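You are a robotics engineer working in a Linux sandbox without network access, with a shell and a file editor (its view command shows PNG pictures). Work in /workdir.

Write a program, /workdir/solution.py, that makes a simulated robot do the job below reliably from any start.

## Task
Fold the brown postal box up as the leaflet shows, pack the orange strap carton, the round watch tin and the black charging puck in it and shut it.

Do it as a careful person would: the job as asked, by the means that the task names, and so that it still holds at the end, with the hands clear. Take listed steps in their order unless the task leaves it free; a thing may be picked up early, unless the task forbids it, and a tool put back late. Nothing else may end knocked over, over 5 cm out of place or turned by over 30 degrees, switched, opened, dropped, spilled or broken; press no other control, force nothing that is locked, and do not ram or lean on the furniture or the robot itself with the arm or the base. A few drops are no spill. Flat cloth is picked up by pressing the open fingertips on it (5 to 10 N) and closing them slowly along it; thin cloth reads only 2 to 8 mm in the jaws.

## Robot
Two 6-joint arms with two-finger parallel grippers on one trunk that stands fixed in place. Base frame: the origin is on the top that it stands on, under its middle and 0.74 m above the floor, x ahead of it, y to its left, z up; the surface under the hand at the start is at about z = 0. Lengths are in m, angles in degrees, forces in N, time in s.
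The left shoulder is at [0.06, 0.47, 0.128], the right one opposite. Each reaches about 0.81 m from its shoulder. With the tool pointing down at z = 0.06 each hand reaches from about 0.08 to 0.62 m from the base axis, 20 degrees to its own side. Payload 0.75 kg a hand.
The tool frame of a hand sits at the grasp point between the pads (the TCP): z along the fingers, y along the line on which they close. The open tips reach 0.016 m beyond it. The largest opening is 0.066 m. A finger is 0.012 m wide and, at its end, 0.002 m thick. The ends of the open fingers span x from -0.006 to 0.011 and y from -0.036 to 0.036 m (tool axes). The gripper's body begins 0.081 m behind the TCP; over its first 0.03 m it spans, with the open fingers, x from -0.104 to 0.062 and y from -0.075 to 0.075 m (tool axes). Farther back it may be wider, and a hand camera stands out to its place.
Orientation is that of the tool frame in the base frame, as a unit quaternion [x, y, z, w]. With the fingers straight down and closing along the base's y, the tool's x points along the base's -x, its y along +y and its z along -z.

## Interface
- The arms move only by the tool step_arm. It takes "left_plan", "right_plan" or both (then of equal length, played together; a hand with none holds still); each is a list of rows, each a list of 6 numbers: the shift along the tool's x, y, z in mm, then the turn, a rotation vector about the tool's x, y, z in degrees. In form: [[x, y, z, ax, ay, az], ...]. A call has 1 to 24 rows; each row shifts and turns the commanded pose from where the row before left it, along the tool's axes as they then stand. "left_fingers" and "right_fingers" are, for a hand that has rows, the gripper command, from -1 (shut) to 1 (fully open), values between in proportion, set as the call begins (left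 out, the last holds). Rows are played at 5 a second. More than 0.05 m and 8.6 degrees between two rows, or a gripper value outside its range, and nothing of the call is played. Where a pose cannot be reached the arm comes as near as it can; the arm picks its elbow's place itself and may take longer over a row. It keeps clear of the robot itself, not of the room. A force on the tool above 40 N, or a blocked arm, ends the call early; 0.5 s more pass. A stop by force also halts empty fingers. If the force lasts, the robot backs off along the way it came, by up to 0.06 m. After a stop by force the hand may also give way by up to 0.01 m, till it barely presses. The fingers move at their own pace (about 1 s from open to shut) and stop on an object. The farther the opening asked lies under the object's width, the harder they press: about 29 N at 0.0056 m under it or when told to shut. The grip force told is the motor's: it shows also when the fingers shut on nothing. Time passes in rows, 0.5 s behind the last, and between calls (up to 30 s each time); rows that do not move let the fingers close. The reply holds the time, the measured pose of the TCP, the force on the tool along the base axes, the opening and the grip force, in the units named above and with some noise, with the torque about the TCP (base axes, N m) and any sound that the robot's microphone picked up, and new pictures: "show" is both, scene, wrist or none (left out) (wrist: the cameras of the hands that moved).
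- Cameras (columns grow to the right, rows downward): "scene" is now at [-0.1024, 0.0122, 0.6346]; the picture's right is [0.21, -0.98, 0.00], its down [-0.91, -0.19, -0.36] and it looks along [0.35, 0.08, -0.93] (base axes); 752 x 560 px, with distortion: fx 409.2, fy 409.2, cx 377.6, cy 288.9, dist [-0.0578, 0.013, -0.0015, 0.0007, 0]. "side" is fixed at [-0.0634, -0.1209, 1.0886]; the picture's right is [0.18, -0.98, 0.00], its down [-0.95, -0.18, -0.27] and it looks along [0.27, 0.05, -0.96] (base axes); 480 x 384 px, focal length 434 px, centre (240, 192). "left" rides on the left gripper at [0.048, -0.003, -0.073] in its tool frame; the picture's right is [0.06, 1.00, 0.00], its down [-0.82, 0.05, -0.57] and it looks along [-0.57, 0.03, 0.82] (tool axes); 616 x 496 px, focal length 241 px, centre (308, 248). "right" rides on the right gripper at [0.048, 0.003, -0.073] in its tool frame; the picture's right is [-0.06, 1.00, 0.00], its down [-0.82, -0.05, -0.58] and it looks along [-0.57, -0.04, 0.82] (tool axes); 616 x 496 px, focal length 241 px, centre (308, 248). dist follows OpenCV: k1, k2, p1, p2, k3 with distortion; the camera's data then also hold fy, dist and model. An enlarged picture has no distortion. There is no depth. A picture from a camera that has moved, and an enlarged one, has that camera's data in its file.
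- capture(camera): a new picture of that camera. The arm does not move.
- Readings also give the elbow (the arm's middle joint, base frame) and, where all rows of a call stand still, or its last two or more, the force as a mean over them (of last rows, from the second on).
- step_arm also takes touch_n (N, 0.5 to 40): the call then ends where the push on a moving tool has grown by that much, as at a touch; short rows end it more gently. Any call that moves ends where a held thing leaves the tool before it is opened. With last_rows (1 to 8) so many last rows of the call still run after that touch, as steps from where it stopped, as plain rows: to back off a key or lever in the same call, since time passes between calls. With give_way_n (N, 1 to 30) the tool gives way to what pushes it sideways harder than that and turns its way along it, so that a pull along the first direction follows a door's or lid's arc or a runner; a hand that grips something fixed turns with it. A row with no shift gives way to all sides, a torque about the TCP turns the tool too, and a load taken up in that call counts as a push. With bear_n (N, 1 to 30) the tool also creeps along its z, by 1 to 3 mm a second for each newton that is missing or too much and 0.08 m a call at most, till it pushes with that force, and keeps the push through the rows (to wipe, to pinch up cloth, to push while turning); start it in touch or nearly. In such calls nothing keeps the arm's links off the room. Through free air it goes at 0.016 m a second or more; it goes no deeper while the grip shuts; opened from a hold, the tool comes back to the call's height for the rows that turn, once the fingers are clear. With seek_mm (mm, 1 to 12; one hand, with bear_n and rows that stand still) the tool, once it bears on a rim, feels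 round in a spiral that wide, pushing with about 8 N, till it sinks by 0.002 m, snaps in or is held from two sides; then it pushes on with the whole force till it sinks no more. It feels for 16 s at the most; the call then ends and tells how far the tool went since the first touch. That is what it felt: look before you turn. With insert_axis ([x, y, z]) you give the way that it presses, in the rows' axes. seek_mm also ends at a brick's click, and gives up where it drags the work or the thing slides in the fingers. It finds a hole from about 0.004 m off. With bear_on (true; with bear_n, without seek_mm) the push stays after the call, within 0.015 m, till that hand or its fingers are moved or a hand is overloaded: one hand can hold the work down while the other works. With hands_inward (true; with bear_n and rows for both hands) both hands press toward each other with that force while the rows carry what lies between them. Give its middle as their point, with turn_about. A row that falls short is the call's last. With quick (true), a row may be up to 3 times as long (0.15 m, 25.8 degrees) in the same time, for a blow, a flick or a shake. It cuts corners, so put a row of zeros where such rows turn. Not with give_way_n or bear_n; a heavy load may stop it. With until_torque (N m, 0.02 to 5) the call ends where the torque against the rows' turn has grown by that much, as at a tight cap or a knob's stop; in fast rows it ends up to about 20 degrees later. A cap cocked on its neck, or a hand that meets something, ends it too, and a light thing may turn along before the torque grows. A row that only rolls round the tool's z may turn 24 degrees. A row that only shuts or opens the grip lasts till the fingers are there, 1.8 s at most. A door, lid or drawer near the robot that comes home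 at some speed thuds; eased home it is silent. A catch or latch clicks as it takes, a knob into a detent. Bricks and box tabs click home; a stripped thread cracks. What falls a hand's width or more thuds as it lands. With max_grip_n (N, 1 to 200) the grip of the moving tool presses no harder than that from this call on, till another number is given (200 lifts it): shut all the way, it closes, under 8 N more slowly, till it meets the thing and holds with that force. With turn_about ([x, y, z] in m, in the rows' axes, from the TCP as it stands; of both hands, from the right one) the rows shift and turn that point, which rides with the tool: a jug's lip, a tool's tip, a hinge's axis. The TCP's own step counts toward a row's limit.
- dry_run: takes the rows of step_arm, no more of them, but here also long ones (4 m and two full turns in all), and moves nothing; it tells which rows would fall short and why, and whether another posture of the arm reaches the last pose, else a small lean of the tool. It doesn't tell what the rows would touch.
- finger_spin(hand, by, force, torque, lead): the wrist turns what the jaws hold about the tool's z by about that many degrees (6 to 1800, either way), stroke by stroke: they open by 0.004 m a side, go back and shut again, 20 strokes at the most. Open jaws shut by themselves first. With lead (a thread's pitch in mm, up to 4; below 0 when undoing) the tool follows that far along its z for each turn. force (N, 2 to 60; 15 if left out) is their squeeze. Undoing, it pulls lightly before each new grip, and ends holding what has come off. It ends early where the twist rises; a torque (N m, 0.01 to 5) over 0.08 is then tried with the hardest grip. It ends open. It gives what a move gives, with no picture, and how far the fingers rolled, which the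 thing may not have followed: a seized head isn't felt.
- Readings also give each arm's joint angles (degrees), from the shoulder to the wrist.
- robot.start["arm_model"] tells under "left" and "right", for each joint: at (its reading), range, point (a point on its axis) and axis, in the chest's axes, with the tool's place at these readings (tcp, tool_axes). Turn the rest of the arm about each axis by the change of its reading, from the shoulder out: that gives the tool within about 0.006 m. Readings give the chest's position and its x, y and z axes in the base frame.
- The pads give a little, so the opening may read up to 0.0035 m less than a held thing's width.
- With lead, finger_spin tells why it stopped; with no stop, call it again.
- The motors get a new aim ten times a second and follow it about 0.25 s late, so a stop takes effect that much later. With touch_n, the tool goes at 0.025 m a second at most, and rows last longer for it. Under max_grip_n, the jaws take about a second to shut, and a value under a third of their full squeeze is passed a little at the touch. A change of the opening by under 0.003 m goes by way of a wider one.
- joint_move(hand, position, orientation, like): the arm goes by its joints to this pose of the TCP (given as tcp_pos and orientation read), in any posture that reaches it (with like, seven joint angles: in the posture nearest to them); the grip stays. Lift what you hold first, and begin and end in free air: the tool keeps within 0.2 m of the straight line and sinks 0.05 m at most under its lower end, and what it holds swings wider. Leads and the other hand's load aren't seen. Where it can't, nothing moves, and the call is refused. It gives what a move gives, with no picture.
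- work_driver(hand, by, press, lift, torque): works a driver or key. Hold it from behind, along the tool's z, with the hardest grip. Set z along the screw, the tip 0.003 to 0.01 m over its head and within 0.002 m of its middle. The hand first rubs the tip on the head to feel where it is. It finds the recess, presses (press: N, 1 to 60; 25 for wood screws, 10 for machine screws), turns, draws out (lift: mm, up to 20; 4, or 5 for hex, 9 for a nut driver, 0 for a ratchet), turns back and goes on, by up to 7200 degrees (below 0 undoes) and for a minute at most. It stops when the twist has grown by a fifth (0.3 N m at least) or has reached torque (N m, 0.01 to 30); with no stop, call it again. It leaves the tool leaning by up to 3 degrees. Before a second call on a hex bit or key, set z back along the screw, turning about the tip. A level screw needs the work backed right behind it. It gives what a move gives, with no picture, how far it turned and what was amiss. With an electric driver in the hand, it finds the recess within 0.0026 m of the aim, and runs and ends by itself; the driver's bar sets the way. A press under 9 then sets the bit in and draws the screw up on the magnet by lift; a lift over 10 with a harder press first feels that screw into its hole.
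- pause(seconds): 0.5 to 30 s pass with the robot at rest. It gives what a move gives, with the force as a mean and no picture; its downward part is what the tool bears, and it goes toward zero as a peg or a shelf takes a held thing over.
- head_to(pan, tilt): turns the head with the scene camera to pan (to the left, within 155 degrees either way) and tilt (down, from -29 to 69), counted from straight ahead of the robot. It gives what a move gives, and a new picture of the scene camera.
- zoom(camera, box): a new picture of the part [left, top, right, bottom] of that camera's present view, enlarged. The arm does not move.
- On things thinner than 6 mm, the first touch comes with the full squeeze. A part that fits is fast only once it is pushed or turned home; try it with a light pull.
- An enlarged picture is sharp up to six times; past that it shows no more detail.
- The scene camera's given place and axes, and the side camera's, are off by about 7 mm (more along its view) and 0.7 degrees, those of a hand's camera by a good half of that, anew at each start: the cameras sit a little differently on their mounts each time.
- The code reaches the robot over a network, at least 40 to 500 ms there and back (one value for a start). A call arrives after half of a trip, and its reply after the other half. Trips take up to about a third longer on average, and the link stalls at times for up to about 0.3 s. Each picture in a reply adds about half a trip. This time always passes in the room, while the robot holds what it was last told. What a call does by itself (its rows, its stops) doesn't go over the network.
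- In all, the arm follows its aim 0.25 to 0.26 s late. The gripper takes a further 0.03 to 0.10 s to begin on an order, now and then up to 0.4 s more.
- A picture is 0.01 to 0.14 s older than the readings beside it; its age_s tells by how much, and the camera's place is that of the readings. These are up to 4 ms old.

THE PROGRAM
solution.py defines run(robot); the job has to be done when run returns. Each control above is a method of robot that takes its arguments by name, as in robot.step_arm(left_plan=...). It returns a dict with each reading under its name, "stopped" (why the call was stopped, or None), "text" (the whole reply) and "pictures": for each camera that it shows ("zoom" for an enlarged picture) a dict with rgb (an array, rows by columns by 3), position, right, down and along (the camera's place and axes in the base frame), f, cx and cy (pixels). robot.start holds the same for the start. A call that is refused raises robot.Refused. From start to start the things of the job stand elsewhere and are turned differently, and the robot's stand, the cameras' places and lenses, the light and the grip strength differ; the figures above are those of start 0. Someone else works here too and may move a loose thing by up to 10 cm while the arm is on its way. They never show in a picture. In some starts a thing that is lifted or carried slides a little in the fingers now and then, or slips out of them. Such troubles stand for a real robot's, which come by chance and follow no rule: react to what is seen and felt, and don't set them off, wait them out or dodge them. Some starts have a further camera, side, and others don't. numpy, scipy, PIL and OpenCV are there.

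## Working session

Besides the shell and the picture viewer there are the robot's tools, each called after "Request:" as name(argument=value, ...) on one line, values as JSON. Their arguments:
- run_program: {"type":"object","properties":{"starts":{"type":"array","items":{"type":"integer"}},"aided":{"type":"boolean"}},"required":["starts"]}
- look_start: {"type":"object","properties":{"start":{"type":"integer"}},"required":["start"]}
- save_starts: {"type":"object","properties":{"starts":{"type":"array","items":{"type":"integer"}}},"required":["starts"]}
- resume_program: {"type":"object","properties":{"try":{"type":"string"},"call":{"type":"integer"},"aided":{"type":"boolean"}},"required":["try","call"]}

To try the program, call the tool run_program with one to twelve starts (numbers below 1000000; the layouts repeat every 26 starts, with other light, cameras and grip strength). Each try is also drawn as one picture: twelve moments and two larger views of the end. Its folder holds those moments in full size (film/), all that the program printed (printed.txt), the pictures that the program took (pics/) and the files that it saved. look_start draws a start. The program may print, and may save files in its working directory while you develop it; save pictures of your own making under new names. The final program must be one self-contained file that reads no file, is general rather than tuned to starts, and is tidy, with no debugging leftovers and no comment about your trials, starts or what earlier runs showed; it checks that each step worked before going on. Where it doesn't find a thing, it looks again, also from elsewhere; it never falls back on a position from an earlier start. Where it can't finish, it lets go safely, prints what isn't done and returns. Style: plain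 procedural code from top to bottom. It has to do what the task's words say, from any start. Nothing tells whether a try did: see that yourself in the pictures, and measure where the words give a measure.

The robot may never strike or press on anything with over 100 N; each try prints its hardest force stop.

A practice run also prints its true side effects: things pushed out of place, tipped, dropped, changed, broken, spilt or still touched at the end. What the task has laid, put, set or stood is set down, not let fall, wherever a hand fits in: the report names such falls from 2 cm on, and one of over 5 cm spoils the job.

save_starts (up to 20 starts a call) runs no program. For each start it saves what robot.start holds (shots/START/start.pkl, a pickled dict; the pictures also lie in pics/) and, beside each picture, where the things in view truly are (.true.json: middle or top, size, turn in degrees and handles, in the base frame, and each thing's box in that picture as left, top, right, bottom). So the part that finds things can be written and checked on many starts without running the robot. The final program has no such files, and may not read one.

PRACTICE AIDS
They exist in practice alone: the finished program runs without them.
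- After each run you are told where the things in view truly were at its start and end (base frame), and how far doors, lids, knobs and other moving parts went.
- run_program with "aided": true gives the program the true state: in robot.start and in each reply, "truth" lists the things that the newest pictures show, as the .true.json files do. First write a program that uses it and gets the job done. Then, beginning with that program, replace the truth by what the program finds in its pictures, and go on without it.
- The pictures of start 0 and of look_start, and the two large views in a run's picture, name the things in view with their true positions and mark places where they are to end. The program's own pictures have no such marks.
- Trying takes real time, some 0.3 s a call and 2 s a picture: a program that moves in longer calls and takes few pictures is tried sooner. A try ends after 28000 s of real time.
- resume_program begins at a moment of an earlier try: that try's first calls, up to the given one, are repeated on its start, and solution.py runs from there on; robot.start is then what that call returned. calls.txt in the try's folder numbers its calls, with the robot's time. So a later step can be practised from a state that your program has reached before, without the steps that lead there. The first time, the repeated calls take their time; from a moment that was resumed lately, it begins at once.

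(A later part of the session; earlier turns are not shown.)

Request:
run_program(starts=[130,131,132,133,134,135,136,137,138,139,140,141])

```text
start 130: the program ran to its end; ended at 1220 s after 499 calls; force stops 0; side effects: none; picture: runs/074_start130/film.png
truly, at the start (base frame, m): brown postal box middle [0.195, -0.045, 0.002], turned 164.0 degrees; orange strap carton middle [0.11, 0.253, 0.013], turned 111.0 degrees; brown postal box inside top [0.195, -0.047, 0.003], turned 164.0 degrees; round watch tin middle [0.038, 0.229, 0.014], turned 108.0 degrees; black charging puck middle [0.179, 0.275, 0.013], turned 108.0 degrees; brown postal box left lid wing middle [0.239, -0.254, 0.002], turned to 0.0 degrees (shut 90.0, open 0.0); brown postal box lid flap middle [0.12, -0.307, 0.002], turned to 0.0 degrees (shut 90.0, open 0.0); brown postal box left back ear middle [0.275, -0.167, 0.002], turned to 0.0 degrees (shut 90.0, open 0.0); goods tray middle [0.11, 0.253, 0.006], turned 108.0 degrees; brown postal box lid middle [0.144, -0.224, 0.002], turned to 0.0 degrees (shut 90.0, open 0.0); brown postal box back wall middle [0.169, -0.137, 0.002], turned to -0.0 degrees (shut 90.0, open 0.0)
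truly, at the end (base frame, m): brown postal box middle [0.161, 0.012, 0.002], turned 179.0 degrees; orange strap carton middle [0.157, 0.011, 0.012], turned 89.0 degrees; brown postal box inside top [0.161, 0.011, 0.003], turned 179.0 degrees; round watch tin middle [0.206, 0.007, 0.013], turned 163.0 degrees; black charging puck middle [0.113, 0.007, 0.012], turned 163.0 degrees; goods tray middle [0.11, 0.253, 0.006], turned 108.0 degrees; brown postal box wall top middle [0.161, 0.081, 0.049], turned to 93.4 degrees (shut 90.0, open 0.0); brown postal box left front ear middle [0.219, 0.08, 0.026], turned to 89.6 degrees (shut 90.0, open 0.0); brown postal box front wall middle [0.161, 0.084, 0.026], turned to 89.4 degrees (shut 90.0, open 0.0); brown postal box inner wall middle [0.161, 0.077, 0.025], turned to 85.8 degrees (shut 90.0, open 0.0); brown postal box lid flap middle [0.161, 0.073, 0.028], turned to 86.1 degrees (shut 90.0, open 0.0); brown postal box right front ear middle [0.104, 0.081, 0.026], turned to 89.6 degrees (shut 90.0, open 0.0); brown postal box left back ear middle [0.22, -0.057, 0.026], turned to 89.4 degrees (shut 90.0, open 0.0); brown postal box back wall middle [0.16, -0.06, 0.026], turned to 87.4 degrees (shut 90.0, open 0.0); brown postal box right back ear middle [0.1, -0.056, 0.026], turned to 89.4 degrees (shut 90.0, open 0.0); brown postal box left side middle [0.247, 0.012, 0.026], turned to 89.6 degrees (shut 90.0, open 0.0)
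truly, parts that move: brown postal box left lid wing turns from 90 (shut) to 0 (open) degrees: 0 at the start, 0 to 150.9 on the way, 89.5 at the end; brown postal box lid flap turns from 90 (shut) to 0 (open) degrees: 0 at the start, -47.2 to 119.2 on the way, 86.1 at the end; brown postal box left back ear turns from 90 (shut) to 0 (open) degrees: 0 at the start, -5.5 to 147.2 on the way, 89.4 at the end; brown postal box lid turns from 90 (shut) to 0 (open) degrees: 0 at the start, -8.4 to 93.5 on the way, 93.5 at the end; brown postal box back wall turns from 90 (shut) to 0 (open) degrees: -0 at the start, -1.4 to 90.5 on the way, 87.4 at the end; brown postal box right lid wing turns from 90 (shut) to 0 (open) degrees: 0 at the start, 0 to 152.7 on the way, 90.6 at the end; brown postal box inner wall turns from 90 (shut) to 0 (open) degrees: 0 at the start, -0.3 to 98.7 on the way, 85.8 at the end; brown postal box left side turns from 90 (shut) to 0 (open) degrees: 0 at the start, 0 to 138.3 on the way, 89.6 at the end
The box is folded, packed and shut.

start 131: the program ran to its end; ended at 1085 s after 519 calls; force stops 1, the hardest at 40 N; side effects: none; picture: runs/074_start131/film.png
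truly, at the start (base frame, m): brown postal box middle [0.219, -0.103, 0.002], turned -178.0 degrees; orange strap carton middle [0.136, 0.248, 0.013], turned -176.0 degrees; brown postal box inside top [0.219, -0.105, 0.003], turned -178.0 degrees; round watch tin middle [0.137, 0.172, 0.014], turned -179.0 degrees; black charging puck middle [0.134, 0.32, 0.013], turned -179.0 degrees; postal box leaflet middle [0.465, 0.042, 0.133], turned -90.0 degrees; brown postal box left front ear middle [0.326, -0.002, 0.002], turned to -0.0 degrees (shut 90.0, open 0.0); brown postal box left side middle [0.33, -0.099, 0.002], turned to 0.0 degrees (shut 90.0, open 0.0); brown postal box front wall middle [0.215, -0.008, 0.002], turned to -0.0 degrees (shut 90.0, open 0.0); brown postal box wall top middle [0.214, 0.02, 0.002], turned to -0.0 degrees (shut 90.0, open 0.0); brown postal box inner wall middle [0.213, 0.047, 0.002], turned to 0.0 degrees (shut 90.0, open 0.0); brown postal box left back ear middle [0.333, -0.194, 0.002], turned to 0.0 degrees (shut 90.0, open 0.0); brown postal box back wall middle [0.223, -0.199, 0.002], turned to -0.0 degrees (shut 90.0, open 0.0); brown postal box right front ear middle [0.105, -0.01, 0.002], turned to -0.0 degrees (shut 90.0, open 0.0); brown postal box right side middle [0.108, -0.108, 0.002], turned to 0.0 degrees (shut 90.0, open 0.0); brown postal box left lid wing middle [0.326, -0.289, 0.002], turned to 0.0 degrees (shut 90.0, open 0.0)
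truly, at the end (base frame, m): brown postal box middle [0.162, 0.023, 0.002], turned 178.0 degrees; orange strap carton middle [0.156, 0.022, 0.012], turned 88.0 degrees; brown postal box inside top [0.162, 0.021, 0.003], turned 178.0 degrees; round watch tin middle [0.203, 0.017, 0.013], turned -126.0 degrees; black charging puck middle [0.115, 0.017, 0.012], turned -125.0 degrees; goods tray middle [0.136, 0.248, 0.006], turned -179.0 degrees; brown postal box wall top middle [0.164, 0.091, 0.05], turned to 89.2 degrees (shut 90.0, open 0.0); brown postal box left front ear middle [0.222, 0.089, 0.026], turned to 89.6 degrees (shut 90.0, open 0.0); brown postal box front wall middle [0.165, 0.095, 0.026], turned to 89.4 degrees (shut 90.0, open 0.0); brown postal box inner wall middle [0.164, 0.087, 0.026], turned to 90.0 degrees (shut 90.0, open 0.0); brown postal box lid flap middle [0.164, 0.083, 0.024], turned to 84.6 degrees (shut 90.0, open 0.0); brown postal box right front ear middle [0.107, 0.093, 0.026], turned to 89.6 degrees (shut 90.0, open 0.0); brown postal box left back ear middle [0.219, -0.048, 0.026], turned to 89.4 degrees (shut 90.0, open 0.0); brown postal box back wall middle [0.159, -0.05, 0.026], turned to 87.5 degrees (shut 90.0, open 0.0); brown postal box left side middle [0.249, 0.02, 0.026], turned to 89.7 degrees (shut 90.0, open 0.0); brown postal box lid middle [0.162, 0.016, 0.047], turned to 95.0 degrees (shut 90.0, open 0.0)
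truly, parts that move: brown postal box left front ear turns from 90 (shut) to 0 (open) degrees: -0 at the start, -6.7 to 147.1 on the way, 89.6 at the end; brown postal box left side turns from 90 (shut) to 0 (open) degrees: 0 at the start, 0 to 139.3 on the way, 89.7 at the end; brown postal box front wall turns from 90 (shut) to 0 (open) degrees: -0 at the start, -0.3 to 90.3 on the way, 89.4 at the end; brown postal box wall top turns from 90 (shut) to 0 (open) degrees: -0 at the start, -0.2 to 94.1 on the way, 89.2 at the end; brown postal box inner wall turns from 90 (shut) to 0 (open) degrees: 0 at the start, -0.1 to 110.1 on the way, 90 at the end; brown postal box left back ear turns from 90 (shut) to 0 (open) degrees: 0 at the start, -6.7 to 147.4 on the way, 89.4 at the end; brown postal box back wall turns from 90 (shut) to 0 (open) degrees: -0 at the start, -1.8 to 90.7 on the way, 87.5 at the end; brown postal box right front ear turns from 90 (shut) to 0 (open) degrees: -0 at the start, -4.3 to 147.6 on the way, 89.6 at the end
Letting go to try again: the arm was stopped in row 7 (right hand): the force on the tool passed its limit at 40 N (the readings are from after the stop); the commanded pose is now the measured one
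The box is folded, packed and shut.

start 132: the program ran to its end; ended at 1234 s after 538 calls; force stops 0; side effects: none; picture: runs/074_start132/film.png
truly, at the start (base frame, m): brown postal box middle [0.17, 0.017, 0.002], turned -178.0 degrees; orange strap carton middle [0.225, 0.329, 0.013], turned 174.0 degrees; brown postal box inside top [0.17, 0.015, 0.003], turned -178.0 degrees; round watch tin middle [0.214, 0.254, 0.014], turned 171.0 degrees; black charging puck middle [0.235, 0.4, 0.013], turned 171.0 degrees; goods tray middle [0.225, 0.329, 0.006], turned 171.0 degrees; brown postal box lid flap middle [0.181, -0.255, 0.002], turned to 0.0 degrees (shut 90.0, open 0.0); brown postal box inner wall middle [0.164, 0.167, 0.002], turned to 0.0 degrees (shut 90.0, open 0.0); brown postal box left lid wing middle [0.278, -0.168, 0.002], turned to 0.0 degrees (shut 90.0, open 0.0); brown postal box left front ear middle [0.276, 0.119, 0.002], turned to -0.0 degrees (shut 90.0, open 0.0); brown postal box wall top middle [0.165, 0.14, 0.002], turned to -0.0 degrees (shut 90.0, open 0.0); brown postal box front wall middle [0.166, 0.113, 0.002], turned to -0.0 degrees (shut 90.0, open 0.0); brown postal box lid middle [0.177, -0.169, 0.002], turned to 0.0 degrees (shut 90.0, open 0.0); postal box leaflet middle [0.415, -0.057, 0.133], turned -84.0 degrees
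truly, at the end (base frame, m): brown postal box middle [0.158, 0.009, 0.002], turned -180.0 degrees; orange strap carton middle [0.151, 0.007, 0.012], turned 90.0 degrees; brown postal box inside top [0.158, 0.007, 0.003], turned -180.0 degrees; round watch tin middle [0.201, 0.004, 0.013], turned -132.0 degrees; black charging puck middle [0.109, 0.004, 0.012], turned -133.0 degrees; goods tray middle [0.225, 0.329, 0.006], turned 172.0 degrees; brown postal box wall top middle [0.157, 0.077, 0.05], turned to 86.3 degrees (shut 90.0, open 0.0); brown postal box left front ear middle [0.215, 0.077, 0.026], turned to 89.6 degrees (shut 90.0, open 0.0); brown postal box front wall middle [0.157, 0.08, 0.026], turned to 89.4 degrees (shut 90.0, open 0.0); brown postal box inner wall middle [0.157, 0.073, 0.026], turned to 92.9 degrees (shut 90.0, open 0.0); brown postal box lid flap middle [0.157, 0.069, 0.029], turned to 88.2 degrees (shut 90.0, open 0.0); brown postal box left back ear middle [0.218, -0.059, 0.026], turned to 89.5 degrees (shut 90.0, open 0.0); brown postal box right front ear middle [0.1, 0.077, 0.026], turned to 89.6 degrees (shut 90.0, open 0.0); brown postal box back wall middle [0.158, -0.064, 0.026], turned to 88.8 degrees (shut 90.0, open 0.0); postal box leaflet middle [0.429, -0.057, 0.133], turned -86.0 degrees; brown postal box right back ear middle [0.098, -0.06, 0.026], turned to 89.5 degrees (shut 90.0, open 0.0)
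truly, parts that move: brown postal box lid flap turns from 90 (shut) to 0 (open) degrees: 0 at the start, -44.9 to 118 on the way, 88.2 at the end; brown postal box inner wall turns from 90 (shut) to 0 (open) degrees: 0 at the start, -0.3 to 112.9 on the way, 92.9 at the end; brown postal box left lid wing turns from 90 (shut) to 0 (open) degrees: 0 at the start, 0 to 151 on the way, 89.6 at the end; brown postal box left front ear turns from 90 (shut) to 0 (open) degrees: -0 at the start, -5.8 to 145.8 on the way, 89.6 at the end; brown postal box wall top turns from 90 (shut) to 0 (open) degrees: -0 at the start, -0.4 to 88.7 on the way, 86.3 at the end; brown postal box front wall turns from 90 (shut) to 0 (open) degrees: -0 at the start, -0.2 to 90.3 on the way, 89.4 at the end; brown postal box lid turns from 90 (shut) to 0 (open) degrees: 0 at the start, -11.3 to 91.7 on the way, 91.7 at the end; brown postal box right lid wing turns from 90 (shut) to 0 (open) degrees: 0 at the start, -0.4 to 148.9 on the way, 88.3 at the end
The box is folded, packed and shut.

start 133: the program ran to its end; ended at 1079 s after 466 calls; force stops 0; side effects: none; picture: runs/074_start133/film.png
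truly, at the start (base frame, m): brown postal box middle [0.176, -0.099, 0.002], turned -176.0 degrees; orange strap carton middle [0.183, 0.29, 0.013], turned -73.0 degrees; brown postal box inside top [0.176, -0.101, 0.003], turned -176.0 degrees; round watch tin middle [0.257, 0.308, 0.014], turned -76.0 degrees; black charging puck middle [0.113, 0.273, 0.013], turned -76.0 degrees; brown postal box left lid wing middle [0.289, -0.28, 0.002], turned to 0.0 degrees (shut 90.0, open 0.0); brown postal box lid flap middle [0.196, -0.37, 0.002], turned to 0.0 degrees (shut 90.0, open 0.0); goods tray middle [0.183, 0.29, 0.006], turned -76.0 degrees; brown postal box lid middle [0.189, -0.285, 0.002], turned to 0.0 degrees (shut 90.0, open 0.0); brown postal box left back ear middle [0.293, -0.186, 0.002], turned to 0.0 degrees (shut 90.0, open 0.0); postal box leaflet middle [0.416, -0.119, 0.133], turned -92.0 degrees; brown postal box back wall middle [0.183, -0.194, 0.002], turned to -0.0 degrees (shut 90.0, open 0.0); brown postal box right lid wing middle [0.09, -0.295, 0.002], turned to 0.0 degrees (shut 90.0, open 0.0); brown postal box left side middle [0.286, -0.091, 0.002], turned to 0.0 degrees (shut 90.0, open 0.0)
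truly, at the end (base frame, m): brown postal box middle [0.152, 0.017, 0.002], turned -179.0 degrees; orange strap carton middle [0.145, 0.017, 0.012], turned -89.0 degrees; brown postal box inside top [0.152, 0.015, 0.003], turned -179.0 degrees; round watch tin middle [0.195, 0.013, 0.013], turned -20.0 degrees; black charging puck middle [0.105, 0.009, 0.012], turned -20.0 degrees; goods tray middle [0.183, 0.29, 0.006], turned -76.0 degrees; brown postal box wall top middle [0.15, 0.085, 0.05], turned to 89.8 degrees (shut 90.0, open 0.0); brown postal box left front ear middle [0.208, 0.086, 0.026], turned to 89.6 degrees (shut 90.0, open 0.0); postal box leaflet middle [0.428, -0.107, 0.133], turned -90.0 degrees; brown postal box front wall middle [0.15, 0.089, 0.026], turned to 89.4 degrees (shut 90.0, open 0.0); brown postal box inner wall middle [0.15, 0.081, 0.026], turned to 89.3 degrees (shut 90.0, open 0.0); brown postal box lid flap middle [0.15, 0.077, 0.024], turned to 84.6 degrees (shut 90.0, open 0.0); brown postal box right front ear middle [0.093, 0.084, 0.026], turned to 89.6 degrees (shut 90.0, open 0.0); brown postal box left back ear middle [0.212, -0.051, 0.026], turned to 89.4 degrees (shut 90.0, open 0.0); brown postal box back wall middle [0.153, -0.056, 0.026], turned to 87.5 degrees (shut 90.0, open 0.0); brown postal box right back ear middle [0.093, -0.053, 0.025], turned to 89.4 degrees (shut 90.0, open 0.0)
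truly, parts that move: brown postal box left lid wing turns from 90 (shut) to 0 (open) degrees: 0 at the start, 0 to 152.1 on the way, 89.8 at the end; brown postal box lid flap turns from 90 (shut) to 0 (open) degrees: 0 at the start, -46.2 to 119.5 on the way, 84.6 at the end; brown postal box lid turns from 90 (shut) to 0 (open) degrees: 0 at the start, -8.4 to 95.1 on the way, 95.1 at the end; brown postal box left back ear turns from 90 (shut) to 0 (open) degrees: 0 at the start, -6 to 146.6 on the way, 89.4 at the end; brown postal box back wall turns from 90 (shut) to 0 (open) degrees: -0 at the start, -2.3 to 90.5 on the way, 87.5 at the end; brown postal box right lid wing turns from 90 (shut) to 0 (open) degrees: 0 at the start, 0 to 150.1 on the way, 88.7 at the end; brown postal box left side turns from 90 (shut) to 0 (open) degrees: 0 at the start, 0 to 138.6 on the way, 89.8 at the end; brown postal box right back ear turns from 90 (shut) to 0 (open) degrees: 0 at the start, -4.7 to 146.9 on the way, 89.4 at the end
The box is folded, packed and shut.

start 134: the program ran to its end; ended at 1184 s after 529 calls; force stops 0; side effects: none; picture: runs/074_start134/film.png
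truly, at the start (base frame, m): brown postal box middle [0.179, -0.023, 0.002], turned 172.0 degrees; orange strap carton middle [0.317, 0.341, 0.013], turned -1.0 degrees; brown postal box inside top [0.179, -0.024, 0.003], turned 172.0 degrees; round watch tin middle [0.323, 0.417, 0.014], turned -4.0 degrees; black charging puck middle [0.313, 0.269, 0.013], turned -4.0 degrees; goods tray middle [0.317, 0.341, 0.006], turned -4.0 degrees; brown postal box left lid wing middle [0.253, -0.224, 0.002], turned to 0.0 degrees (shut 90.0, open 0.0); brown postal box lid flap middle [0.143, -0.293, 0.002], turned to 0.0 degrees (shut 90.0, open 0.0); postal box leaflet middle [0.437, -0.087, 0.133], turned -93.0 degrees; brown postal box lid middle [0.154, -0.207, 0.002], turned to 0.0 degrees (shut 90.0, open 0.0); brown postal box left back ear middle [0.276, -0.132, 0.002], turned to 0.0 degrees (shut 90.0, open 0.0); brown postal box inner wall middle [0.199, 0.126, 0.002], turned to 0.0 degrees (shut 90.0, open 0.0); brown postal box wall top middle [0.195, 0.099, 0.002], turned to -0.0 degrees (shut 90.0, open 0.0)
truly, at the end (base frame, m): brown postal box middle [0.152, 0.013, 0.002], turned 180.0 degrees; orange strap carton middle [0.146, 0.013, 0.012], turned -90.0 degrees; brown postal box inside top [0.152, 0.012, 0.003], turned 180.0 degrees; round watch tin middle [0.194, 0.008, 0.013], turned 51.0 degrees; black charging puck middle [0.104, 0.007, 0.012], turned 51.0 degrees; goods tray middle [0.317, 0.341, 0.006], turned -4.0 degrees; brown postal box wall top middle [0.152, 0.082, 0.05], turned to 87.9 degrees (shut 90.0, open 0.0); brown postal box left front ear middle [0.209, 0.081, 0.026], turned to 89.6 degrees (shut 90.0, open 0.0); brown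 postal box front wall middle [0.152, 0.085, 0.026], turned to 89.4 degrees (shut 90.0, open 0.0); brown postal box inner wall middle [0.152, 0.078, 0.026], turned to 91.2 degrees (shut 90.0, open 0.0); brown postal box lid flap middle [0.152, 0.073, 0.029], turned to 86.6 degrees (shut 90.0, open 0.0); postal box leaflet middle [0.437, -0.087, 0.133], turned -93.0 degrees; brown postal box right front ear middle [0.094, 0.082, 0.026], turned to 89.6 degrees (shut 90.0, open 0.0); brown postal box left back ear middle [0.211, -0.056, 0.026], turned to 89.4 degrees (shut 90.0, open 0.0); brown postal box back wall middle [0.151, -0.059, 0.026], turned to 87.4 degrees (shut 90.0, open 0.0); brown postal box right back ear middle [0.091, -0.055, 0.026], turned to 89.4 degrees (shut 90.0, open 0.0)
truly, parts that move: brown postal box left lid wing turns from 90 (shut) to 0 (open) degrees: 0 at the start, 0 to 150.3 on the way, 89 at the end; brown postal box lid flap turns from 90 (shut) to 0 (open) degrees: 0 at the start, -44.1 to 116.5 on the way, 86.6 at the end; brown postal box lid turns from 90 (shut) to 0 (open) degrees: 0 at the start, -11.8 to 93.1 on the way, 93.1 at the end; brown postal box left back ear turns from 90 (shut) to 0 (open) degrees: 0 at the start, -4.4 to 147.7 on the way, 89.4 at the end; brown postal box inner wall turns from 90 (shut) to 0 (open) degrees: 0 at the start, -0.1 to 109.7 on the way, 91.2 at the end; brown postal box wall top turns from 90 (shut) to 0 (open) degrees: -0 at the start, -0.5 to 90.4 on the way, 87.9 at the end; brown postal box right lid wing turns from 90 (shut) to 0 (open) degrees: 0 at the start, -0.4 to 147.9 on the way, 87.7 at the end; brown postal box back wall turns from 90 (shut) to 0 (open) degrees: -0 at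 the start, -2.6 to 90.6 on the way, 87.4 at the end
The box is folded, packed and shut.

start 135: the program ran to its end; ended at 1169 s after 494 calls; force stops 1, the hardest at 40 N; side effects: none; picture: runs/074_start135/film.png
truly, at the start (base frame, m): brown postal box middle [0.157, -0.07, 0.002], turned -170.0 degrees; orange strap carton middle [0.264, 0.309, 0.013], turned -156.0 degrees; brown postal box inside top [0.158, -0.071, 0.003], turned -170.0 degrees; round watch tin middle [0.291, 0.238, 0.014], turned -159.0 degrees; black charging puck middle [0.238, 0.376, 0.013], turned -159.0 degrees; brown postal box lid flap middle [0.203, -0.338, 0.002], turned to 0.0 degrees (shut 90.0, open 0.0); brown postal box left lid wing middle [0.288, -0.24, 0.002], turned to 0.0 degrees (shut 90.0, open 0.0); goods tray middle [0.264, 0.309, 0.006], turned -159.0 degrees; brown postal box lid middle [0.189, -0.253, 0.002], turned to 0.0 degrees (shut 90.0, open 0.0); postal box leaflet middle [0.442, -0.115, 0.133], turned -75.0 degrees; brown postal box left back ear middle [0.282, -0.145, 0.002], turned to 0.0 degrees (shut 90.0, open 0.0); brown postal box right lid wing middle [0.09, -0.273, 0.002], turned to 0.0 degrees (shut 90.0, open 0.0); brown postal box back wall middle [0.173, -0.164, 0.002], turned to -0.0 degrees (shut 90.0, open 0.0)
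truly, at the end (base frame, m): brown postal box middle [0.16, 0.015, 0.002], turned 180.0 degrees; orange strap carton middle [0.153, 0.013, 0.012], turned 90.0 degrees; brown postal box inside top [0.16, 0.013, 0.003], turned 180.0 degrees; round watch tin middle [0.202, 0.01, 0.013], turned -102.0 degrees; black charging puck middle [0.112, 0.009, 0.012], turned -104.0 degrees; goods tray middle [0.264, 0.309, 0.006], turned -159.0 degrees; brown postal box wall top middle [0.161, 0.083, 0.05], turned to 87.8 degrees (shut 90.0, open 0.0); brown postal box left front ear middle [0.218, 0.083, 0.026], turned to 89.6 degrees (shut 90.0, open 0.0); brown postal box front wall middle [0.161, 0.087, 0.026], turned to 89.4 degrees (shut 90.0, open 0.0); postal box leaflet middle [0.459, -0.112, 0.133], turned -79.0 degrees; brown postal box inner wall middle [0.161, 0.079, 0.026], turned to 91.4 degrees (shut 90.0, open 0.0); brown postal box lid flap middle [0.16, 0.075, 0.027], turned to 85.9 degrees (shut 90.0, open 0.0); brown postal box right front ear middle [0.103, 0.083, 0.026], turned to 89.6 degrees (shut 90.0, open 0.0); brown postal box left back ear middle [0.219, -0.054, 0.026], turned to 89.4 degrees (shut 90.0, open 0.0); brown postal box back wall middle [0.16, -0.058, 0.026], turned to 87.4 degrees (shut 90.0, open 0.0); brown postal box right back ear middle [0.1, -0.053, 0.026], turned to 89.4 degrees (shut 90.0, open 0.0)
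truly, parts that move: brown postal box lid flap turns from 90 (shut) to 0 (open) degrees: 0 at the start, -46.1 to 120.1 on the way, 85.9 at the end; brown postal box left lid wing turns from 90 (shut) to 0 (open) degrees: 0 at the start, 0 to 152.9 on the way, 90.8 at the end; brown postal box lid turns from 90 (shut) to 0 (open) degrees: 0 at the start, -4.9 to 93.9 on the way, 93.8 at the end; brown postal box left back ear turns from 90 (shut) to 0 (open) degrees: 0 at the start, -6.8 to 146.7 on the way, 89.4 at the end; brown postal box right lid wing turns from 90 (shut) to 0 (open) degrees: 0 at the start, -0.4 to 153.7 on the way, 91.2 at the end; brown postal box back wall turns from 90 (shut) to 0 (open) degrees: -0 at the start, -2.7 to 90.6 on the way, 87.4 at the end; brown postal box right back ear turns from 90 (shut) to 0 (open) degrees: 0 at the start, -6.4 to 147.5 on the way, 89.4 at the end; brown postal box inner wall turns from 90 (shut) to 0 (open) degrees: 0 at the start, -1.1 to 103.9 on the way, 91.4 at the end
Letting go to try again: the arm was stopped in row 9 (right hand): the force on the tool passed its limit at 40 N (the readings are from after the stop); the commanded pose is now the measured one
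The box is folded, packed and shut.

start 136: the program ran to its end; ended at 1167 s after 504 calls; force stops 0; side effects: none; picture: runs/074_start136/film.png
truly, at the start (base frame, m): brown postal box middle [0.168, 0.054, 0.002], turned 2.0 degrees; orange strap carton middle [0.158, -0.253, 0.013], turned -116.0 degrees; brown postal box inside top [0.168, 0.056, 0.003], turned 2.0 degrees; round watch tin middle [0.224, -0.29, 0.014], turned -119.0 degrees; black charging puck middle [0.095, -0.218, 0.013], turned -119.0 degrees; goods tray middle [0.158, -0.253, 0.006], turned -119.0 degrees; brown postal box right lid wing middle [0.26, 0.247, 0.002], turned to 0.0 degrees (shut 90.0, open 0.0); brown postal box lid flap middle [0.157, 0.326, 0.002], turned to 0.0 degrees (shut 90.0, open 0.0); brown postal box lid middle [0.16, 0.24, 0.002], turned to 0.0 degrees (shut 90.0, open 0.0); brown postal box right back ear middle [0.274, 0.154, 0.002], turned to 0.0 degrees (shut 90.0, open 0.0); brown postal box inner wall middle [0.174, -0.096, 0.002], turned to 0.0 degrees (shut 90.0, open 0.0); brown postal box right front ear middle [0.282, -0.039, 0.002], turned to -0.0 degrees (shut 90.0, open 0.0); brown postal box wall top middle [0.172, -0.069, 0.002], turned to -0.0 degrees (shut 90.0, open 0.0); brown postal box front wall middle [0.171, -0.042, 0.002], turned to -0.0 degrees (shut 90.0, open 0.0)
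truly, at the end (base frame, m): brown postal box middle [0.154, -0.014, 0.002], turned 1.0 degrees; orange strap carton middle [0.149, -0.012, 0.012], turned -90.0 degrees; brown postal box inside top [0.154, -0.012, 0.003], turned 1.0 degrees; round watch tin middle [0.196, -0.009, 0.013], turned -154.0 degrees; black charging puck middle [0.108, -0.009, 0.012], turned -155.0 degrees; goods tray middle [0.158, -0.253, 0.006], turned -119.0 degrees; brown postal box wall top middle [0.154, -0.082, 0.05], turned to 82.5 degrees (shut 90.0, open 0.0); brown postal box right front ear middle [0.212, -0.082, 0.026], turned to 89.6 degrees (shut 90.0, open 0.0); brown postal box front wall middle [0.154, -0.086, 0.026], turned to 89.4 degrees (shut 90.0, open 0.0); brown postal box inner wall middle [0.154, -0.079, 0.027], turned to 96.5 degrees (shut 90.0, open 0.0); brown postal box lid flap middle [0.154, -0.074, 0.026], turned to 85.7 degrees (shut 90.0, open 0.0); brown postal box left front ear middle [0.097, -0.083, 0.026], turned to 89.6 degrees (shut 90.0, open 0.0); brown postal box right back ear middle [0.213, 0.055, 0.026], turned to 89.4 degrees (shut 90.0, open 0.0); brown postal box back wall middle [0.153, 0.059, 0.026], turned to 87.5 degrees (shut 90.0, open 0.0); brown postal box left back ear middle [0.093, 0.054, 0.026], turned to 89.4 degrees (shut 90.0, open 0.0); brown postal box right side middle [0.24, -0.013, 0.026], turned to 89.5 degrees (shut 90.0, open 0.0)
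truly, parts that move: brown postal box right lid wing turns from 90 (shut) to 0 (open) degrees: 0 at the start, 0 to 151 on the way, 89.4 at the end; brown postal box lid flap turns from 90 (shut) to 0 (open) degrees: 0 at the start, -44.8 to 119.4 on the way, 85.7 at the end; brown postal box lid turns from 90 (shut) to 0 (open) degrees: 0 at the start, -7.9 to 94 on the way, 94 at the end; brown postal box right back ear turns from 90 (shut) to 0 (open) degrees: 0 at the start, -6.1 to 147.4 on the way, 89.4 at the end; brown postal box inner wall turns from 90 (shut) to 0 (open) degrees: 0 at the start, -0.2 to 110.5 on the way, 96.5 at the end; brown postal box right front ear turns from 90 (shut) to 0 (open) degrees: -0 at the start, -5.9 to 147.1 on the way, 89.6 at the end; brown postal box wall top turns from 90 (shut) to 0 (open) degrees: -0 at the start, -0.2 to 91.4 on the way, 82.5 at the end; brown postal box front wall turns from 90 (shut) to 0 (open) degrees: -0 at the start, -0.2 to 90.5 on the way, 89.4 at the end
Packing the charging puck again: the charging puck has been moved
The box is folded, packed and shut.

start 137: the program ran to its end; ended at 1080 s after 489 calls; force stops 0; side effects: none; picture: runs/074_start137/film.png
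truly, at the start (base frame, m): brown postal box middle [0.182, -0.056, 0.002], turned 172.0 degrees; orange strap carton middle [0.235, 0.269, 0.013], turned -170.0 degrees; brown postal box inside top [0.182, -0.058, 0.003], turned 172.0 degrees; round watch tin middle [0.244, 0.194, 0.014], turned -173.0 degrees; black charging puck middle [0.226, 0.341, 0.013], turned -173.0 degrees; brown postal box left lid wing middle [0.256, -0.257, 0.002], turned to 0.0 degrees (shut 90.0, open 0.0); goods tray middle [0.235, 0.269, 0.006], turned -173.0 degrees; brown postal box lid flap middle [0.146, -0.326, 0.002], turned to 0.0 degrees (shut 90.0, open 0.0); postal box leaflet middle [0.442, -0.121, 0.133], turned -84.0 degrees; brown postal box left back ear middle [0.279, -0.165, 0.002], turned to 0.0 degrees (shut 90.0, open 0.0); brown postal box lid middle [0.158, -0.241, 0.002], turned to 0.0 degrees (shut 90.0, open 0.0); brown postal box back wall middle [0.169, -0.151, 0.002], turned to -0.0 degrees (shut 90.0, open 0.0)
truly, at the end (base frame, m): brown postal box middle [0.152, 0.018, 0.002], turned -180.0 degrees; orange strap carton middle [0.147, 0.018, 0.012], turned 89.0 degrees; brown postal box inside top [0.152, 0.016, 0.003], turned -180.0 degrees; round watch tin middle [0.192, 0.013, 0.013], turned -119.0 degrees; black charging puck middle [0.105, 0.012, 0.012], turned -118.0 degrees; goods tray middle [0.235, 0.269, 0.006], turned -173.0 degrees; postal box leaflet middle [0.442, -0.121, 0.133], turned -84.0 degrees; brown postal box wall top middle [0.152, 0.087, 0.049], turned to 93.4 degrees (shut 90.0, open 0.0); brown postal box left front ear middle [0.21, 0.087, 0.026], turned to 89.6 degrees (shut 90.0, open 0.0); brown postal box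 front wall middle [0.152, 0.09, 0.026], turned to 89.4 degrees (shut 90.0, open 0.0); brown postal box inner wall middle [0.152, 0.083, 0.025], turned to 85.8 degrees (shut 90.0, open 0.0); brown postal box lid flap middle [0.152, 0.078, 0.031], turned to 87.3 degrees (shut 90.0, open 0.0); brown postal box right front ear middle [0.095, 0.086, 0.026], turned to 89.6 degrees (shut 90.0, open 0.0); brown postal box left back ear middle [0.212, -0.05, 0.025], turned to 89.4 degrees (shut 90.0, open 0.0); brown postal box back wall middle [0.153, -0.055, 0.026], turned to 87.3 degrees (shut 90.0, open 0.0); brown postal box right back ear middle [0.093, -0.051, 0.025], turned to 89.4 degrees (shut 90.0, open 0.0)
truly, parts that move: brown postal box left lid wing turns from 90 (shut) to 0 (open) degrees: 0 at the start, 0 to 151.4 on the way, 89.7 at the end; brown postal box lid flap turns from 90 (shut) to 0 (open) degrees: 0 at the start, -44.2 to 118.2 on the way, 87.3 at the end; brown postal box left back ear turns from 90 (shut) to 0 (open) degrees: 0 at the start, -5.2 to 147 on the way, 89.4 at the end; brown postal box lid turns from 90 (shut) to 0 (open) degrees: 0 at the start, -9.3 to 92.3 on the way, 92.3 at the end; brown postal box back wall turns from 90 (shut) to 0 (open) degrees: -0 at the start, -1.7 to 90.6 on the way, 87.3 at the end; brown postal box right lid wing turns from 90 (shut) to 0 (open) degrees: 0 at the start, 0 to 149.5 on the way, 88.6 at the end; brown postal box inner wall turns from 90 (shut) to 0 (open) degrees: 0 at the start, -0.1 to 109.7 on the way, 85.8 at the end; brown postal box right back ear turns from 90 (shut) to 0 (open) degrees: 0 at the start, -4.9 to 146.2 on the way, 89.4 at the end
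The box is folded, packed and shut.

start 138: the program ran to its end; ended at 1124 s after 518 calls; force stops 0; side effects: none; picture: runs/074_start138/film.png
truly, at the start (base frame, m): brown postal box middle [0.214, -0.1, 0.002], turned -165.0 degrees; orange strap carton middle [0.236, 0.317, 0.013], turned -174.0 degrees; brown postal box inside top [0.214, -0.101, 0.003], turned -165.0 degrees; round watch tin middle [0.24, 0.241, 0.014], turned -177.0 degrees; black charging puck middle [0.232, 0.389, 0.013], turned -177.0 degrees; brown postal box lid flap middle [0.285, -0.362, 0.002], turned to 0.0 degrees (shut 90.0, open 0.0); brown postal box left lid wing middle [0.36, -0.256, 0.002], turned to 0.0 degrees (shut 90.0, open 0.0); goods tray middle [0.236, 0.317, 0.006], turned -177.0 degrees; brown postal box lid middle [0.263, -0.28, 0.002], turned to 0.0 degrees (shut 90.0, open 0.0); brown postal box right lid wing middle [0.167, -0.309, 0.002], turned to 0.0 degrees (shut 90.0, open 0.0); brown postal box left back ear middle [0.345, -0.163, 0.002], turned to 0.0 degrees (shut 90.0, open 0.0); brown postal box back wall middle [0.239, -0.192, 0.002], turned to -0.0 degrees (shut 90.0, open 0.0); brown postal box right back ear middle [0.132, -0.221, 0.002], turned to 0.0 degrees (shut 90.0, open 0.0)
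truly, at the end (base frame, m): brown postal box middle [0.155, 0.015, 0.002], turned 180.0 degrees; orange strap carton middle [0.148, 0.013, 0.012], turned 90.0 degrees; brown postal box inside top [0.155, 0.013, 0.003], turned 180.0 degrees; round watch tin middle [0.195, 0.008, 0.013], turned -122.0 degrees; black charging puck middle [0.107, 0.008, 0.012], turned -124.0 degrees; goods tray middle [0.236, 0.317, 0.006], turned -177.0 degrees; brown postal box wall top middle [0.155, 0.083, 0.05], turned to 86.3 degrees (shut 90.0, open 0.0); brown postal box left front ear middle [0.212, 0.083, 0.026], turned to 89.6 degrees (shut 90.0, open 0.0); brown postal box front wall middle [0.155, 0.087, 0.026], turned to 89.4 degrees (shut 90.0, open 0.0); brown postal box lid flap middle [0.155, 0.076, 0.032], turned to 90.9 degrees (shut 90.0, open 0.0); brown postal box inner wall middle [0.155, 0.08, 0.026], turned to 92.8 degrees (shut 90.0, open 0.0); brown postal box right front ear middle [0.097, 0.083, 0.026], turned to 89.6 degrees (shut 90.0, open 0.0); brown postal box left back ear middle [0.214, -0.054, 0.026], turned to 89.6 degrees (shut 90.0, open 0.0); brown postal box back wall middle [0.155, -0.057, 0.026], turned to 89.9 degrees (shut 90.0, open 0.0); brown postal box right back ear middle [0.095, -0.053, 0.026], turned to 89.6 degrees (shut 90.0, open 0.0); brown postal box left lid wing middle [0.237, 0.013, 0.033], turned to 89.9 degrees (shut 90.0, open 0.0)
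truly, parts that move: brown postal box lid flap turns from 90 (shut) to 0 (open) degrees: 0 at the start, -45.6 to 118.8 on the way, 90.9 at the end; brown postal box left lid wing turns from 90 (shut) to 0 (open) degrees: 0 at the start, 0 to 151.7 on the way, 89.9 at the end; brown postal box lid turns from 90 (shut) to 0 (open) degrees: 0 at the start, -8.8 to 89.1 on the way, 89.1 at the end; brown postal box right lid wing turns from 90 (shut) to 0 (open) degrees: 0 at the start, 0 to 150.6 on the way, 89.2 at the end; brown postal box left back ear turns from 90 (shut) to 0 (open) degrees: 0 at the start, -5.1 to 147.2 on the way, 89.6 at the end; brown postal box back wall turns from 90 (shut) to 0 (open) degrees: -0 at the start, -1.9 to 90.6 on the way, 89.9 at the end; brown postal box right back ear turns from 90 (shut) to 0 (open) degrees: 0 at the start, -5.4 to 147.7 on the way, 89.6 at the end; brown postal box right side turns from 90 (shut) to 0 (open) degrees: 0 at the start, 0 to 138.3 on the way, 89.1 at the end
The box is folded, packed and shut.

start 139: the program ran to its end; ended at 1045 s after 480 calls; force stops 0; side effects: none; picture: runs/074_start139/film.png
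truly, at the start (base frame, m): brown postal box middle [0.167, -0.087, 0.002], turned -170.0 degrees; orange strap carton middle [0.207, 0.292, 0.013], turned 88.0 degrees; brown postal box inside top [0.168, -0.089, 0.003], turned -170.0 degrees; round watch tin middle [0.131, 0.299, 0.014], turned 85.0 degrees; black charging puck middle [0.279, 0.286, 0.013], turned 85.0 degrees; brown postal box lid flap middle [0.214, -0.355, 0.002], turned to 0.0 degrees (shut 90.0, open 0.0); brown postal box left lid wing middle [0.298, -0.256, 0.002], turned to 0.0 degrees (shut 90.0, open 0.0); goods tray middle [0.207, 0.292, 0.006], turned 85.0 degrees; brown postal box lid middle [0.199, -0.27, 0.002], turned to 0.0 degrees (shut 90.0, open 0.0); brown postal box left back ear middle [0.292, -0.162, 0.002], turned to 0.0 degrees (shut 90.0, open 0.0); brown postal box right lid wing middle [0.101, -0.29, 0.002], turned to 0.0 degrees (shut 90.0, open 0.0); brown postal box back wall middle [0.184, -0.181, 0.002], turned to -0.0 degrees (shut 90.0, open 0.0); postal box leaflet middle [0.479, -0.045, 0.133], turned -74.0 degrees
truly, at the end (base frame, m): brown postal box middle [0.152, 0.014, 0.002], turned -180.0 degrees; orange strap carton middle [0.147, 0.013, 0.012], turned 90.0 degrees; brown postal box inside top [0.152, 0.013, 0.003], turned -180.0 degrees; round watch tin middle [0.192, 0.01, 0.013], turned 140.0 degrees; black charging puck middle [0.105, 0.009, 0.012], turned 140.0 degrees; goods tray middle [0.207, 0.292, 0.006], turned 85.0 degrees; brown postal box wall top middle [0.151, 0.083, 0.05], turned to 90.5 degrees (shut 90.0, open 0.0); brown postal box left front ear middle [0.209, 0.083, 0.026], turned to 89.6 degrees (shut 90.0, open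 0.0); brown postal box front wall middle [0.151, 0.086, 0.026], turned to 89.4 degrees (shut 90.0, open 0.0); brown postal box inner wall middle [0.151, 0.079, 0.026], turned to 88.6 degrees (shut 90.0, open 0.0); brown postal box lid flap middle [0.152, 0.075, 0.029], turned to 86.5 degrees (shut 90.0, open 0.0); brown postal box right front ear middle [0.094, 0.083, 0.026], turned to 89.6 degrees (shut 90.0, open 0.0); brown postal box left back ear middle [0.212, -0.054, 0.026], turned to 89.4 degrees (shut 90.0, open 0.0); brown postal box back wall middle [0.152, -0.058, 0.026], turned to 87.4 degrees (shut 90.0, open 0.0); brown postal box right back ear middle [0.092, -0.054, 0.026], turned to 89.4 degrees (shut 90.0, open 0.0); brown postal box left side middle [0.239, 0.015, 0.026], turned to 89.3 degrees (shut 90.0, open 0.0)
truly, parts that move: brown postal box lid flap turns from 90 (shut) to 0 (open) degrees: 0 at the start, -45.7 to 118.6 on the way, 86.5 at the end; brown postal box left lid wing turns from 90 (shut) to 0 (open) degrees: 0 at the start, 0 to 152.3 on the way, 89.7 at the end; brown postal box lid turns from 90 (shut) to 0 (open) degrees: 0 at the start, -7.6 to 93.1 on the way, 93.1 at the end; brown postal box left back ear turns from 90 (shut) to 0 (open) degrees: 0 at the start, -5.4 to 148.1 on the way, 89.4 at the end; brown postal box right lid wing turns from 90 (shut) to 0 (open) degrees: 0 at the start, 0 to 151 on the way, 89 at the end; brown postal box back wall turns from 90 (shut) to 0 (open) degrees: -0 at the start, -0.8 to 90.5 on the way, 87.4 at the end; brown postal box right back ear turns from 90 (shut) to 0 (open) degrees: 0 at the start, -5.6 to 147.8 on the way, 89.4 at the end; brown postal box left side turns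 from 90 (shut) to 0 (open) degrees: 0 at the start, 0 to 138.3 on the way, 89.3 at the end
The box is folded, packed and shut.

start 140: the program ran to its end; ended at 1111 s after 496 calls; force stops 0; side effects: none; picture: runs/074_start140/film.png
truly, at the start (base frame, m): brown postal box middle [0.17, -0.081, 0.002], turned 174.0 degrees; orange strap carton middle [0.146, 0.276, 0.013], turned -53.0 degrees; brown postal box inside top [0.17, -0.082, 0.003], turned 174.0 degrees; round watch tin middle [0.209, 0.318, 0.014], turned -56.0 degrees; black charging puck middle [0.086, 0.235, 0.013], turned -56.0 degrees; brown postal box left lid wing middle [0.251, -0.279, 0.002], turned to 0.0 degrees (shut 90.0, open 0.0); brown postal box lid flap middle [0.143, -0.352, 0.002], turned to 0.0 degrees (shut 90.0, open 0.0); goods tray middle [0.146, 0.276, 0.006], turned -56.0 degrees; brown postal box left back ear middle [0.27, -0.186, 0.002], turned to 0.0 degrees (shut 90.0, open 0.0); brown postal box lid middle [0.152, -0.266, 0.002], turned to 0.0 degrees (shut 90.0, open 0.0); postal box leaflet middle [0.408, -0.066, 0.133], turned -90.0 degrees; brown postal box back wall middle [0.161, -0.176, 0.002], turned to -0.0 degrees (shut 90.0, open 0.0); brown postal box inner wall middle [0.185, 0.069, 0.002], turned to 0.0 degrees (shut 90.0, open 0.0); brown postal box left side middle [0.28, -0.092, 0.002], turned to 0.0 degrees (shut 90.0, open 0.0); brown postal box right lid wing middle [0.052, -0.259, 0.002], turned to 0.0 degrees (shut 90.0, open 0.0)
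truly, at the end (base frame, m): brown postal box middle [0.157, 0.016, 0.002], turned 178.0 degrees; orange strap carton middle [0.153, 0.015, 0.012], turned -91.0 degrees; brown postal box inside top [0.157, 0.015, 0.003], turned 178.0 degrees; round watch tin middle [0.198, 0.009, 0.013], turned -1.0 degrees; black charging puck middle [0.112, 0.012, 0.012], turned 0.0 degrees; goods tray middle [0.146, 0.276, 0.006], turned -56.0 degrees; brown postal box wall top middle [0.159, 0.085, 0.05], turned to 86.3 degrees (shut 90.0, open 0.0); brown postal box left front ear middle [0.216, 0.083, 0.026], turned to 89.6 degrees (shut 90.0, open 0.0); brown postal box front wall middle [0.159, 0.088, 0.026], turned to 89.4 degrees (shut 90.0, open 0.0); brown postal box inner wall middle [0.159, 0.081, 0.026], turned to 92.9 degrees (shut 90.0, open 0.0); brown postal box lid flap middle [0.159, 0.077, 0.026], turned to 85.7 degrees (shut 90.0, open 0.0); brown postal box right front ear middle [0.102, 0.086, 0.026], turned to 89.6 degrees (shut 90.0, open 0.0); brown postal box left back ear middle [0.215, -0.054, 0.026], turned to 89.4 degrees (shut 90.0, open 0.0); brown postal box back wall middle [0.155, -0.056, 0.026], turned to 87.5 degrees (shut 90.0, open 0.0); postal box leaflet middle [0.418, -0.063, 0.133], turned -91.0 degrees; brown postal box right back ear middle [0.096, -0.05, 0.025], turned to 89.4 degrees (shut 90.0, open 0.0)
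truly, parts that move: brown postal box left lid wing turns from 90 (shut) to 0 (open) degrees: 0 at the start, 0 to 152.3 on the way, 90.2 at the end; brown postal box lid flap turns from 90 (shut) to 0 (open) degrees: 0 at the start, -45.5 to 119.3 on the way, 85.7 at the end; brown postal box left back ear turns from 90 (shut) to 0 (open) degrees: 0 at the start, -5.7 to 147.4 on the way, 89.4 at the end; brown postal box lid turns from 90 (shut) to 0 (open) degrees: 0 at the start, -7.2 to 94 on the way, 94 at the end; brown postal box back wall turns from 90 (shut) to 0 (open) degrees: -0 at the start, -1.9 to 90.6 on the way, 87.5 at the end; brown postal box inner wall turns from 90 (shut) to 0 (open) degrees: 0 at the start, -0.4 to 108.5 on the way, 92.9 at the end; brown postal box left side turns from 90 (shut) to 0 (open) degrees: 0 at the start, 0 to 138.5 on the way, 89.5 at the end; brown postal box right lid wing turns from 90 (shut) to 0 (open) degrees: 0 at the start, -0.4 to 150.9 on the way, 89.4 at the end
Letting go to try again: the arm was stopped in row 8 (right hand): the held thing left the tool; the commanded pose is now the measured one
The box is folded, packed and shut.

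start 141: the program ran to its end; ended at 1152 s after 478 calls; force stops 0; side effects: none; picture: runs/074_start141/film.png
truly, at the start (base frame, m): brown postal box middle [0.205, -0.108, 0.002], turned 177.0 degrees; orange strap carton middle [0.149, 0.258, 0.013], turned 110.0 degrees; brown postal box inside top [0.205, -0.109, 0.003], turned 177.0 degrees; round watch tin middle [0.076, 0.236, 0.014], turned 107.0 degrees; black charging puck middle [0.217, 0.28, 0.013], turned 107.0 degrees; brown postal box left lid wing middle [0.294, -0.302, 0.002], turned to 0.0 degrees (shut 90.0, open 0.0); brown postal box lid flap middle [0.19, -0.379, 0.002], turned to 0.0 degrees (shut 90.0, open 0.0); goods tray middle [0.149, 0.258, 0.006], turned 107.0 degrees; brown postal box lid middle [0.195, -0.294, 0.002], turned to 0.0 degrees (shut 90.0, open 0.0); brown postal box left back ear middle [0.31, -0.209, 0.002], turned to 0.0 degrees (shut 90.0, open 0.0); brown postal box back wall middle [0.2, -0.203, 0.002], turned to -0.0 degrees (shut 90.0, open 0.0); brown postal box right lid wing middle [0.094, -0.291, 0.002], turned to 0.0 degrees (shut 90.0, open 0.0); brown postal box inner wall middle [0.214, 0.042, 0.002], turned to 0.0 degrees (shut 90.0, open 0.0); brown postal box left side middle [0.316, -0.114, 0.002], turned to 0.0 degrees (shut 90.0, open 0.0); brown postal box wall top middle [0.212, 0.015, 0.002], turned to -0.0 degrees (shut 90.0, open 0.0); brown postal box left front ear middle [0.321, -0.017, 0.002], turned to -0.0 degrees (shut 90.0, open 0.0)
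truly, at the end (base frame, m): brown postal box middle [0.157, 0.017, 0.002], turned -180.0 degrees; orange strap carton middle [0.152, 0.015, 0.012], turned 90.0 degrees; brown postal box inside top [0.157, 0.016, 0.003], turned -180.0 degrees; round watch tin middle [0.2, 0.012, 0.013], turned 163.0 degrees; black charging puck middle [0.11, 0.011, 0.012], turned 162.0 degrees; goods tray middle [0.149, 0.258, 0.006], turned 107.0 degrees; brown postal box wall top middle [0.156, 0.086, 0.05], turned to 84.1 degrees (shut 90.0, open 0.0); brown postal box left front ear middle [0.214, 0.086, 0.026], turned to 89.6 degrees (shut 90.0, open 0.0); brown postal box front wall middle [0.156, 0.089, 0.026], turned to 89.4 degrees (shut 90.0, open 0.0); brown postal box inner wall middle [0.156, 0.082, 0.027], turned to 95.0 degrees (shut 90.0, open 0.0); brown postal box lid flap middle [0.156, 0.078, 0.031], turned to 87.3 degrees (shut 90.0, open 0.0); brown postal box right front ear middle [0.099, 0.086, 0.026], turned to 89.6 degrees (shut 90.0, open 0.0); brown postal box left back ear middle [0.217, -0.051, 0.026], turned to 89.4 degrees (shut 90.0, open 0.0); brown postal box back wall middle [0.157, -0.055, 0.026], turned to 87.3 degrees (shut 90.0, open 0.0); brown postal box right back ear middle [0.098, -0.051, 0.026], turned to 89.4 degrees (shut 90.0, open 0.0); brown postal box left side middle [0.244, 0.018, 0.026], turned to 89.1 degrees (shut 90.0, open 0.0)
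truly, parts that move: brown postal box left lid wing turns from 90 (shut) to 0 (open) degrees: 0 at the start, 0 to 151.8 on the way, 89.9 at the end; brown postal box lid flap turns from 90 (shut) to 0 (open) degrees: 0 at the start, -45.8 to 118.1 on the way, 87.3 at the end; brown postal box lid turns from 90 (shut) to 0 (open) degrees: 0 at the start, -8.7 to 92.3 on the way, 92.3 at the end; brown postal box left back ear turns from 90 (shut) to 0 (open) degrees: 0 at the start, -4.9 to 147.5 on the way, 89.4 at the end; brown postal box back wall turns from 90 (shut) to 0 (open) degrees: -0 at the start, -1.7 to 90.5 on the way, 87.3 at the end; brown postal box right lid wing turns from 90 (shut) to 0 (open) degrees: 0 at the start, 0 to 150.2 on the way, 89 at the end; brown postal box inner wall turns from 90 (shut) to 0 (open) degrees: 0 at the start, -0.4 to 109.6 on the way, 95 at the end; brown postal box left side turns from 90 (shut) to 0 (open) degrees: 0 at the start, 0 to 138 on the way, 89.1 at the end
The box is folded, packed and shut.
```

```bash
cd /workdir && python3 - <<'E'
from PIL import Image, ImageDraw
import glob
ds=sorted(glob.glob('runs/074_*'))
o=Image.new('RGB',(4*400,3*300))
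for k,d in enumerate(ds):
    f=sorted(glob.glob(d+'/pics/*_zoom.png'))[-1]
    i=Image.open(f).convert('RGB').resize((400,300)); ImageDraw.Draw(i).text((5,5),d[-8:],fill=(255,0,0)); o.paste(i,(k%4*400,k//4*300))
o.save('/tmp/a.png')
E
for s in 131 135 140; do grep -n "stopped\|Letting" runs/074_start$s/calls.txt | head -5; done; head -3 runs/074_start131/calls.txt
```

```text
1 4.4 s step_arm
2 5.2 s joint_move
3 6.0 s joint_move
```

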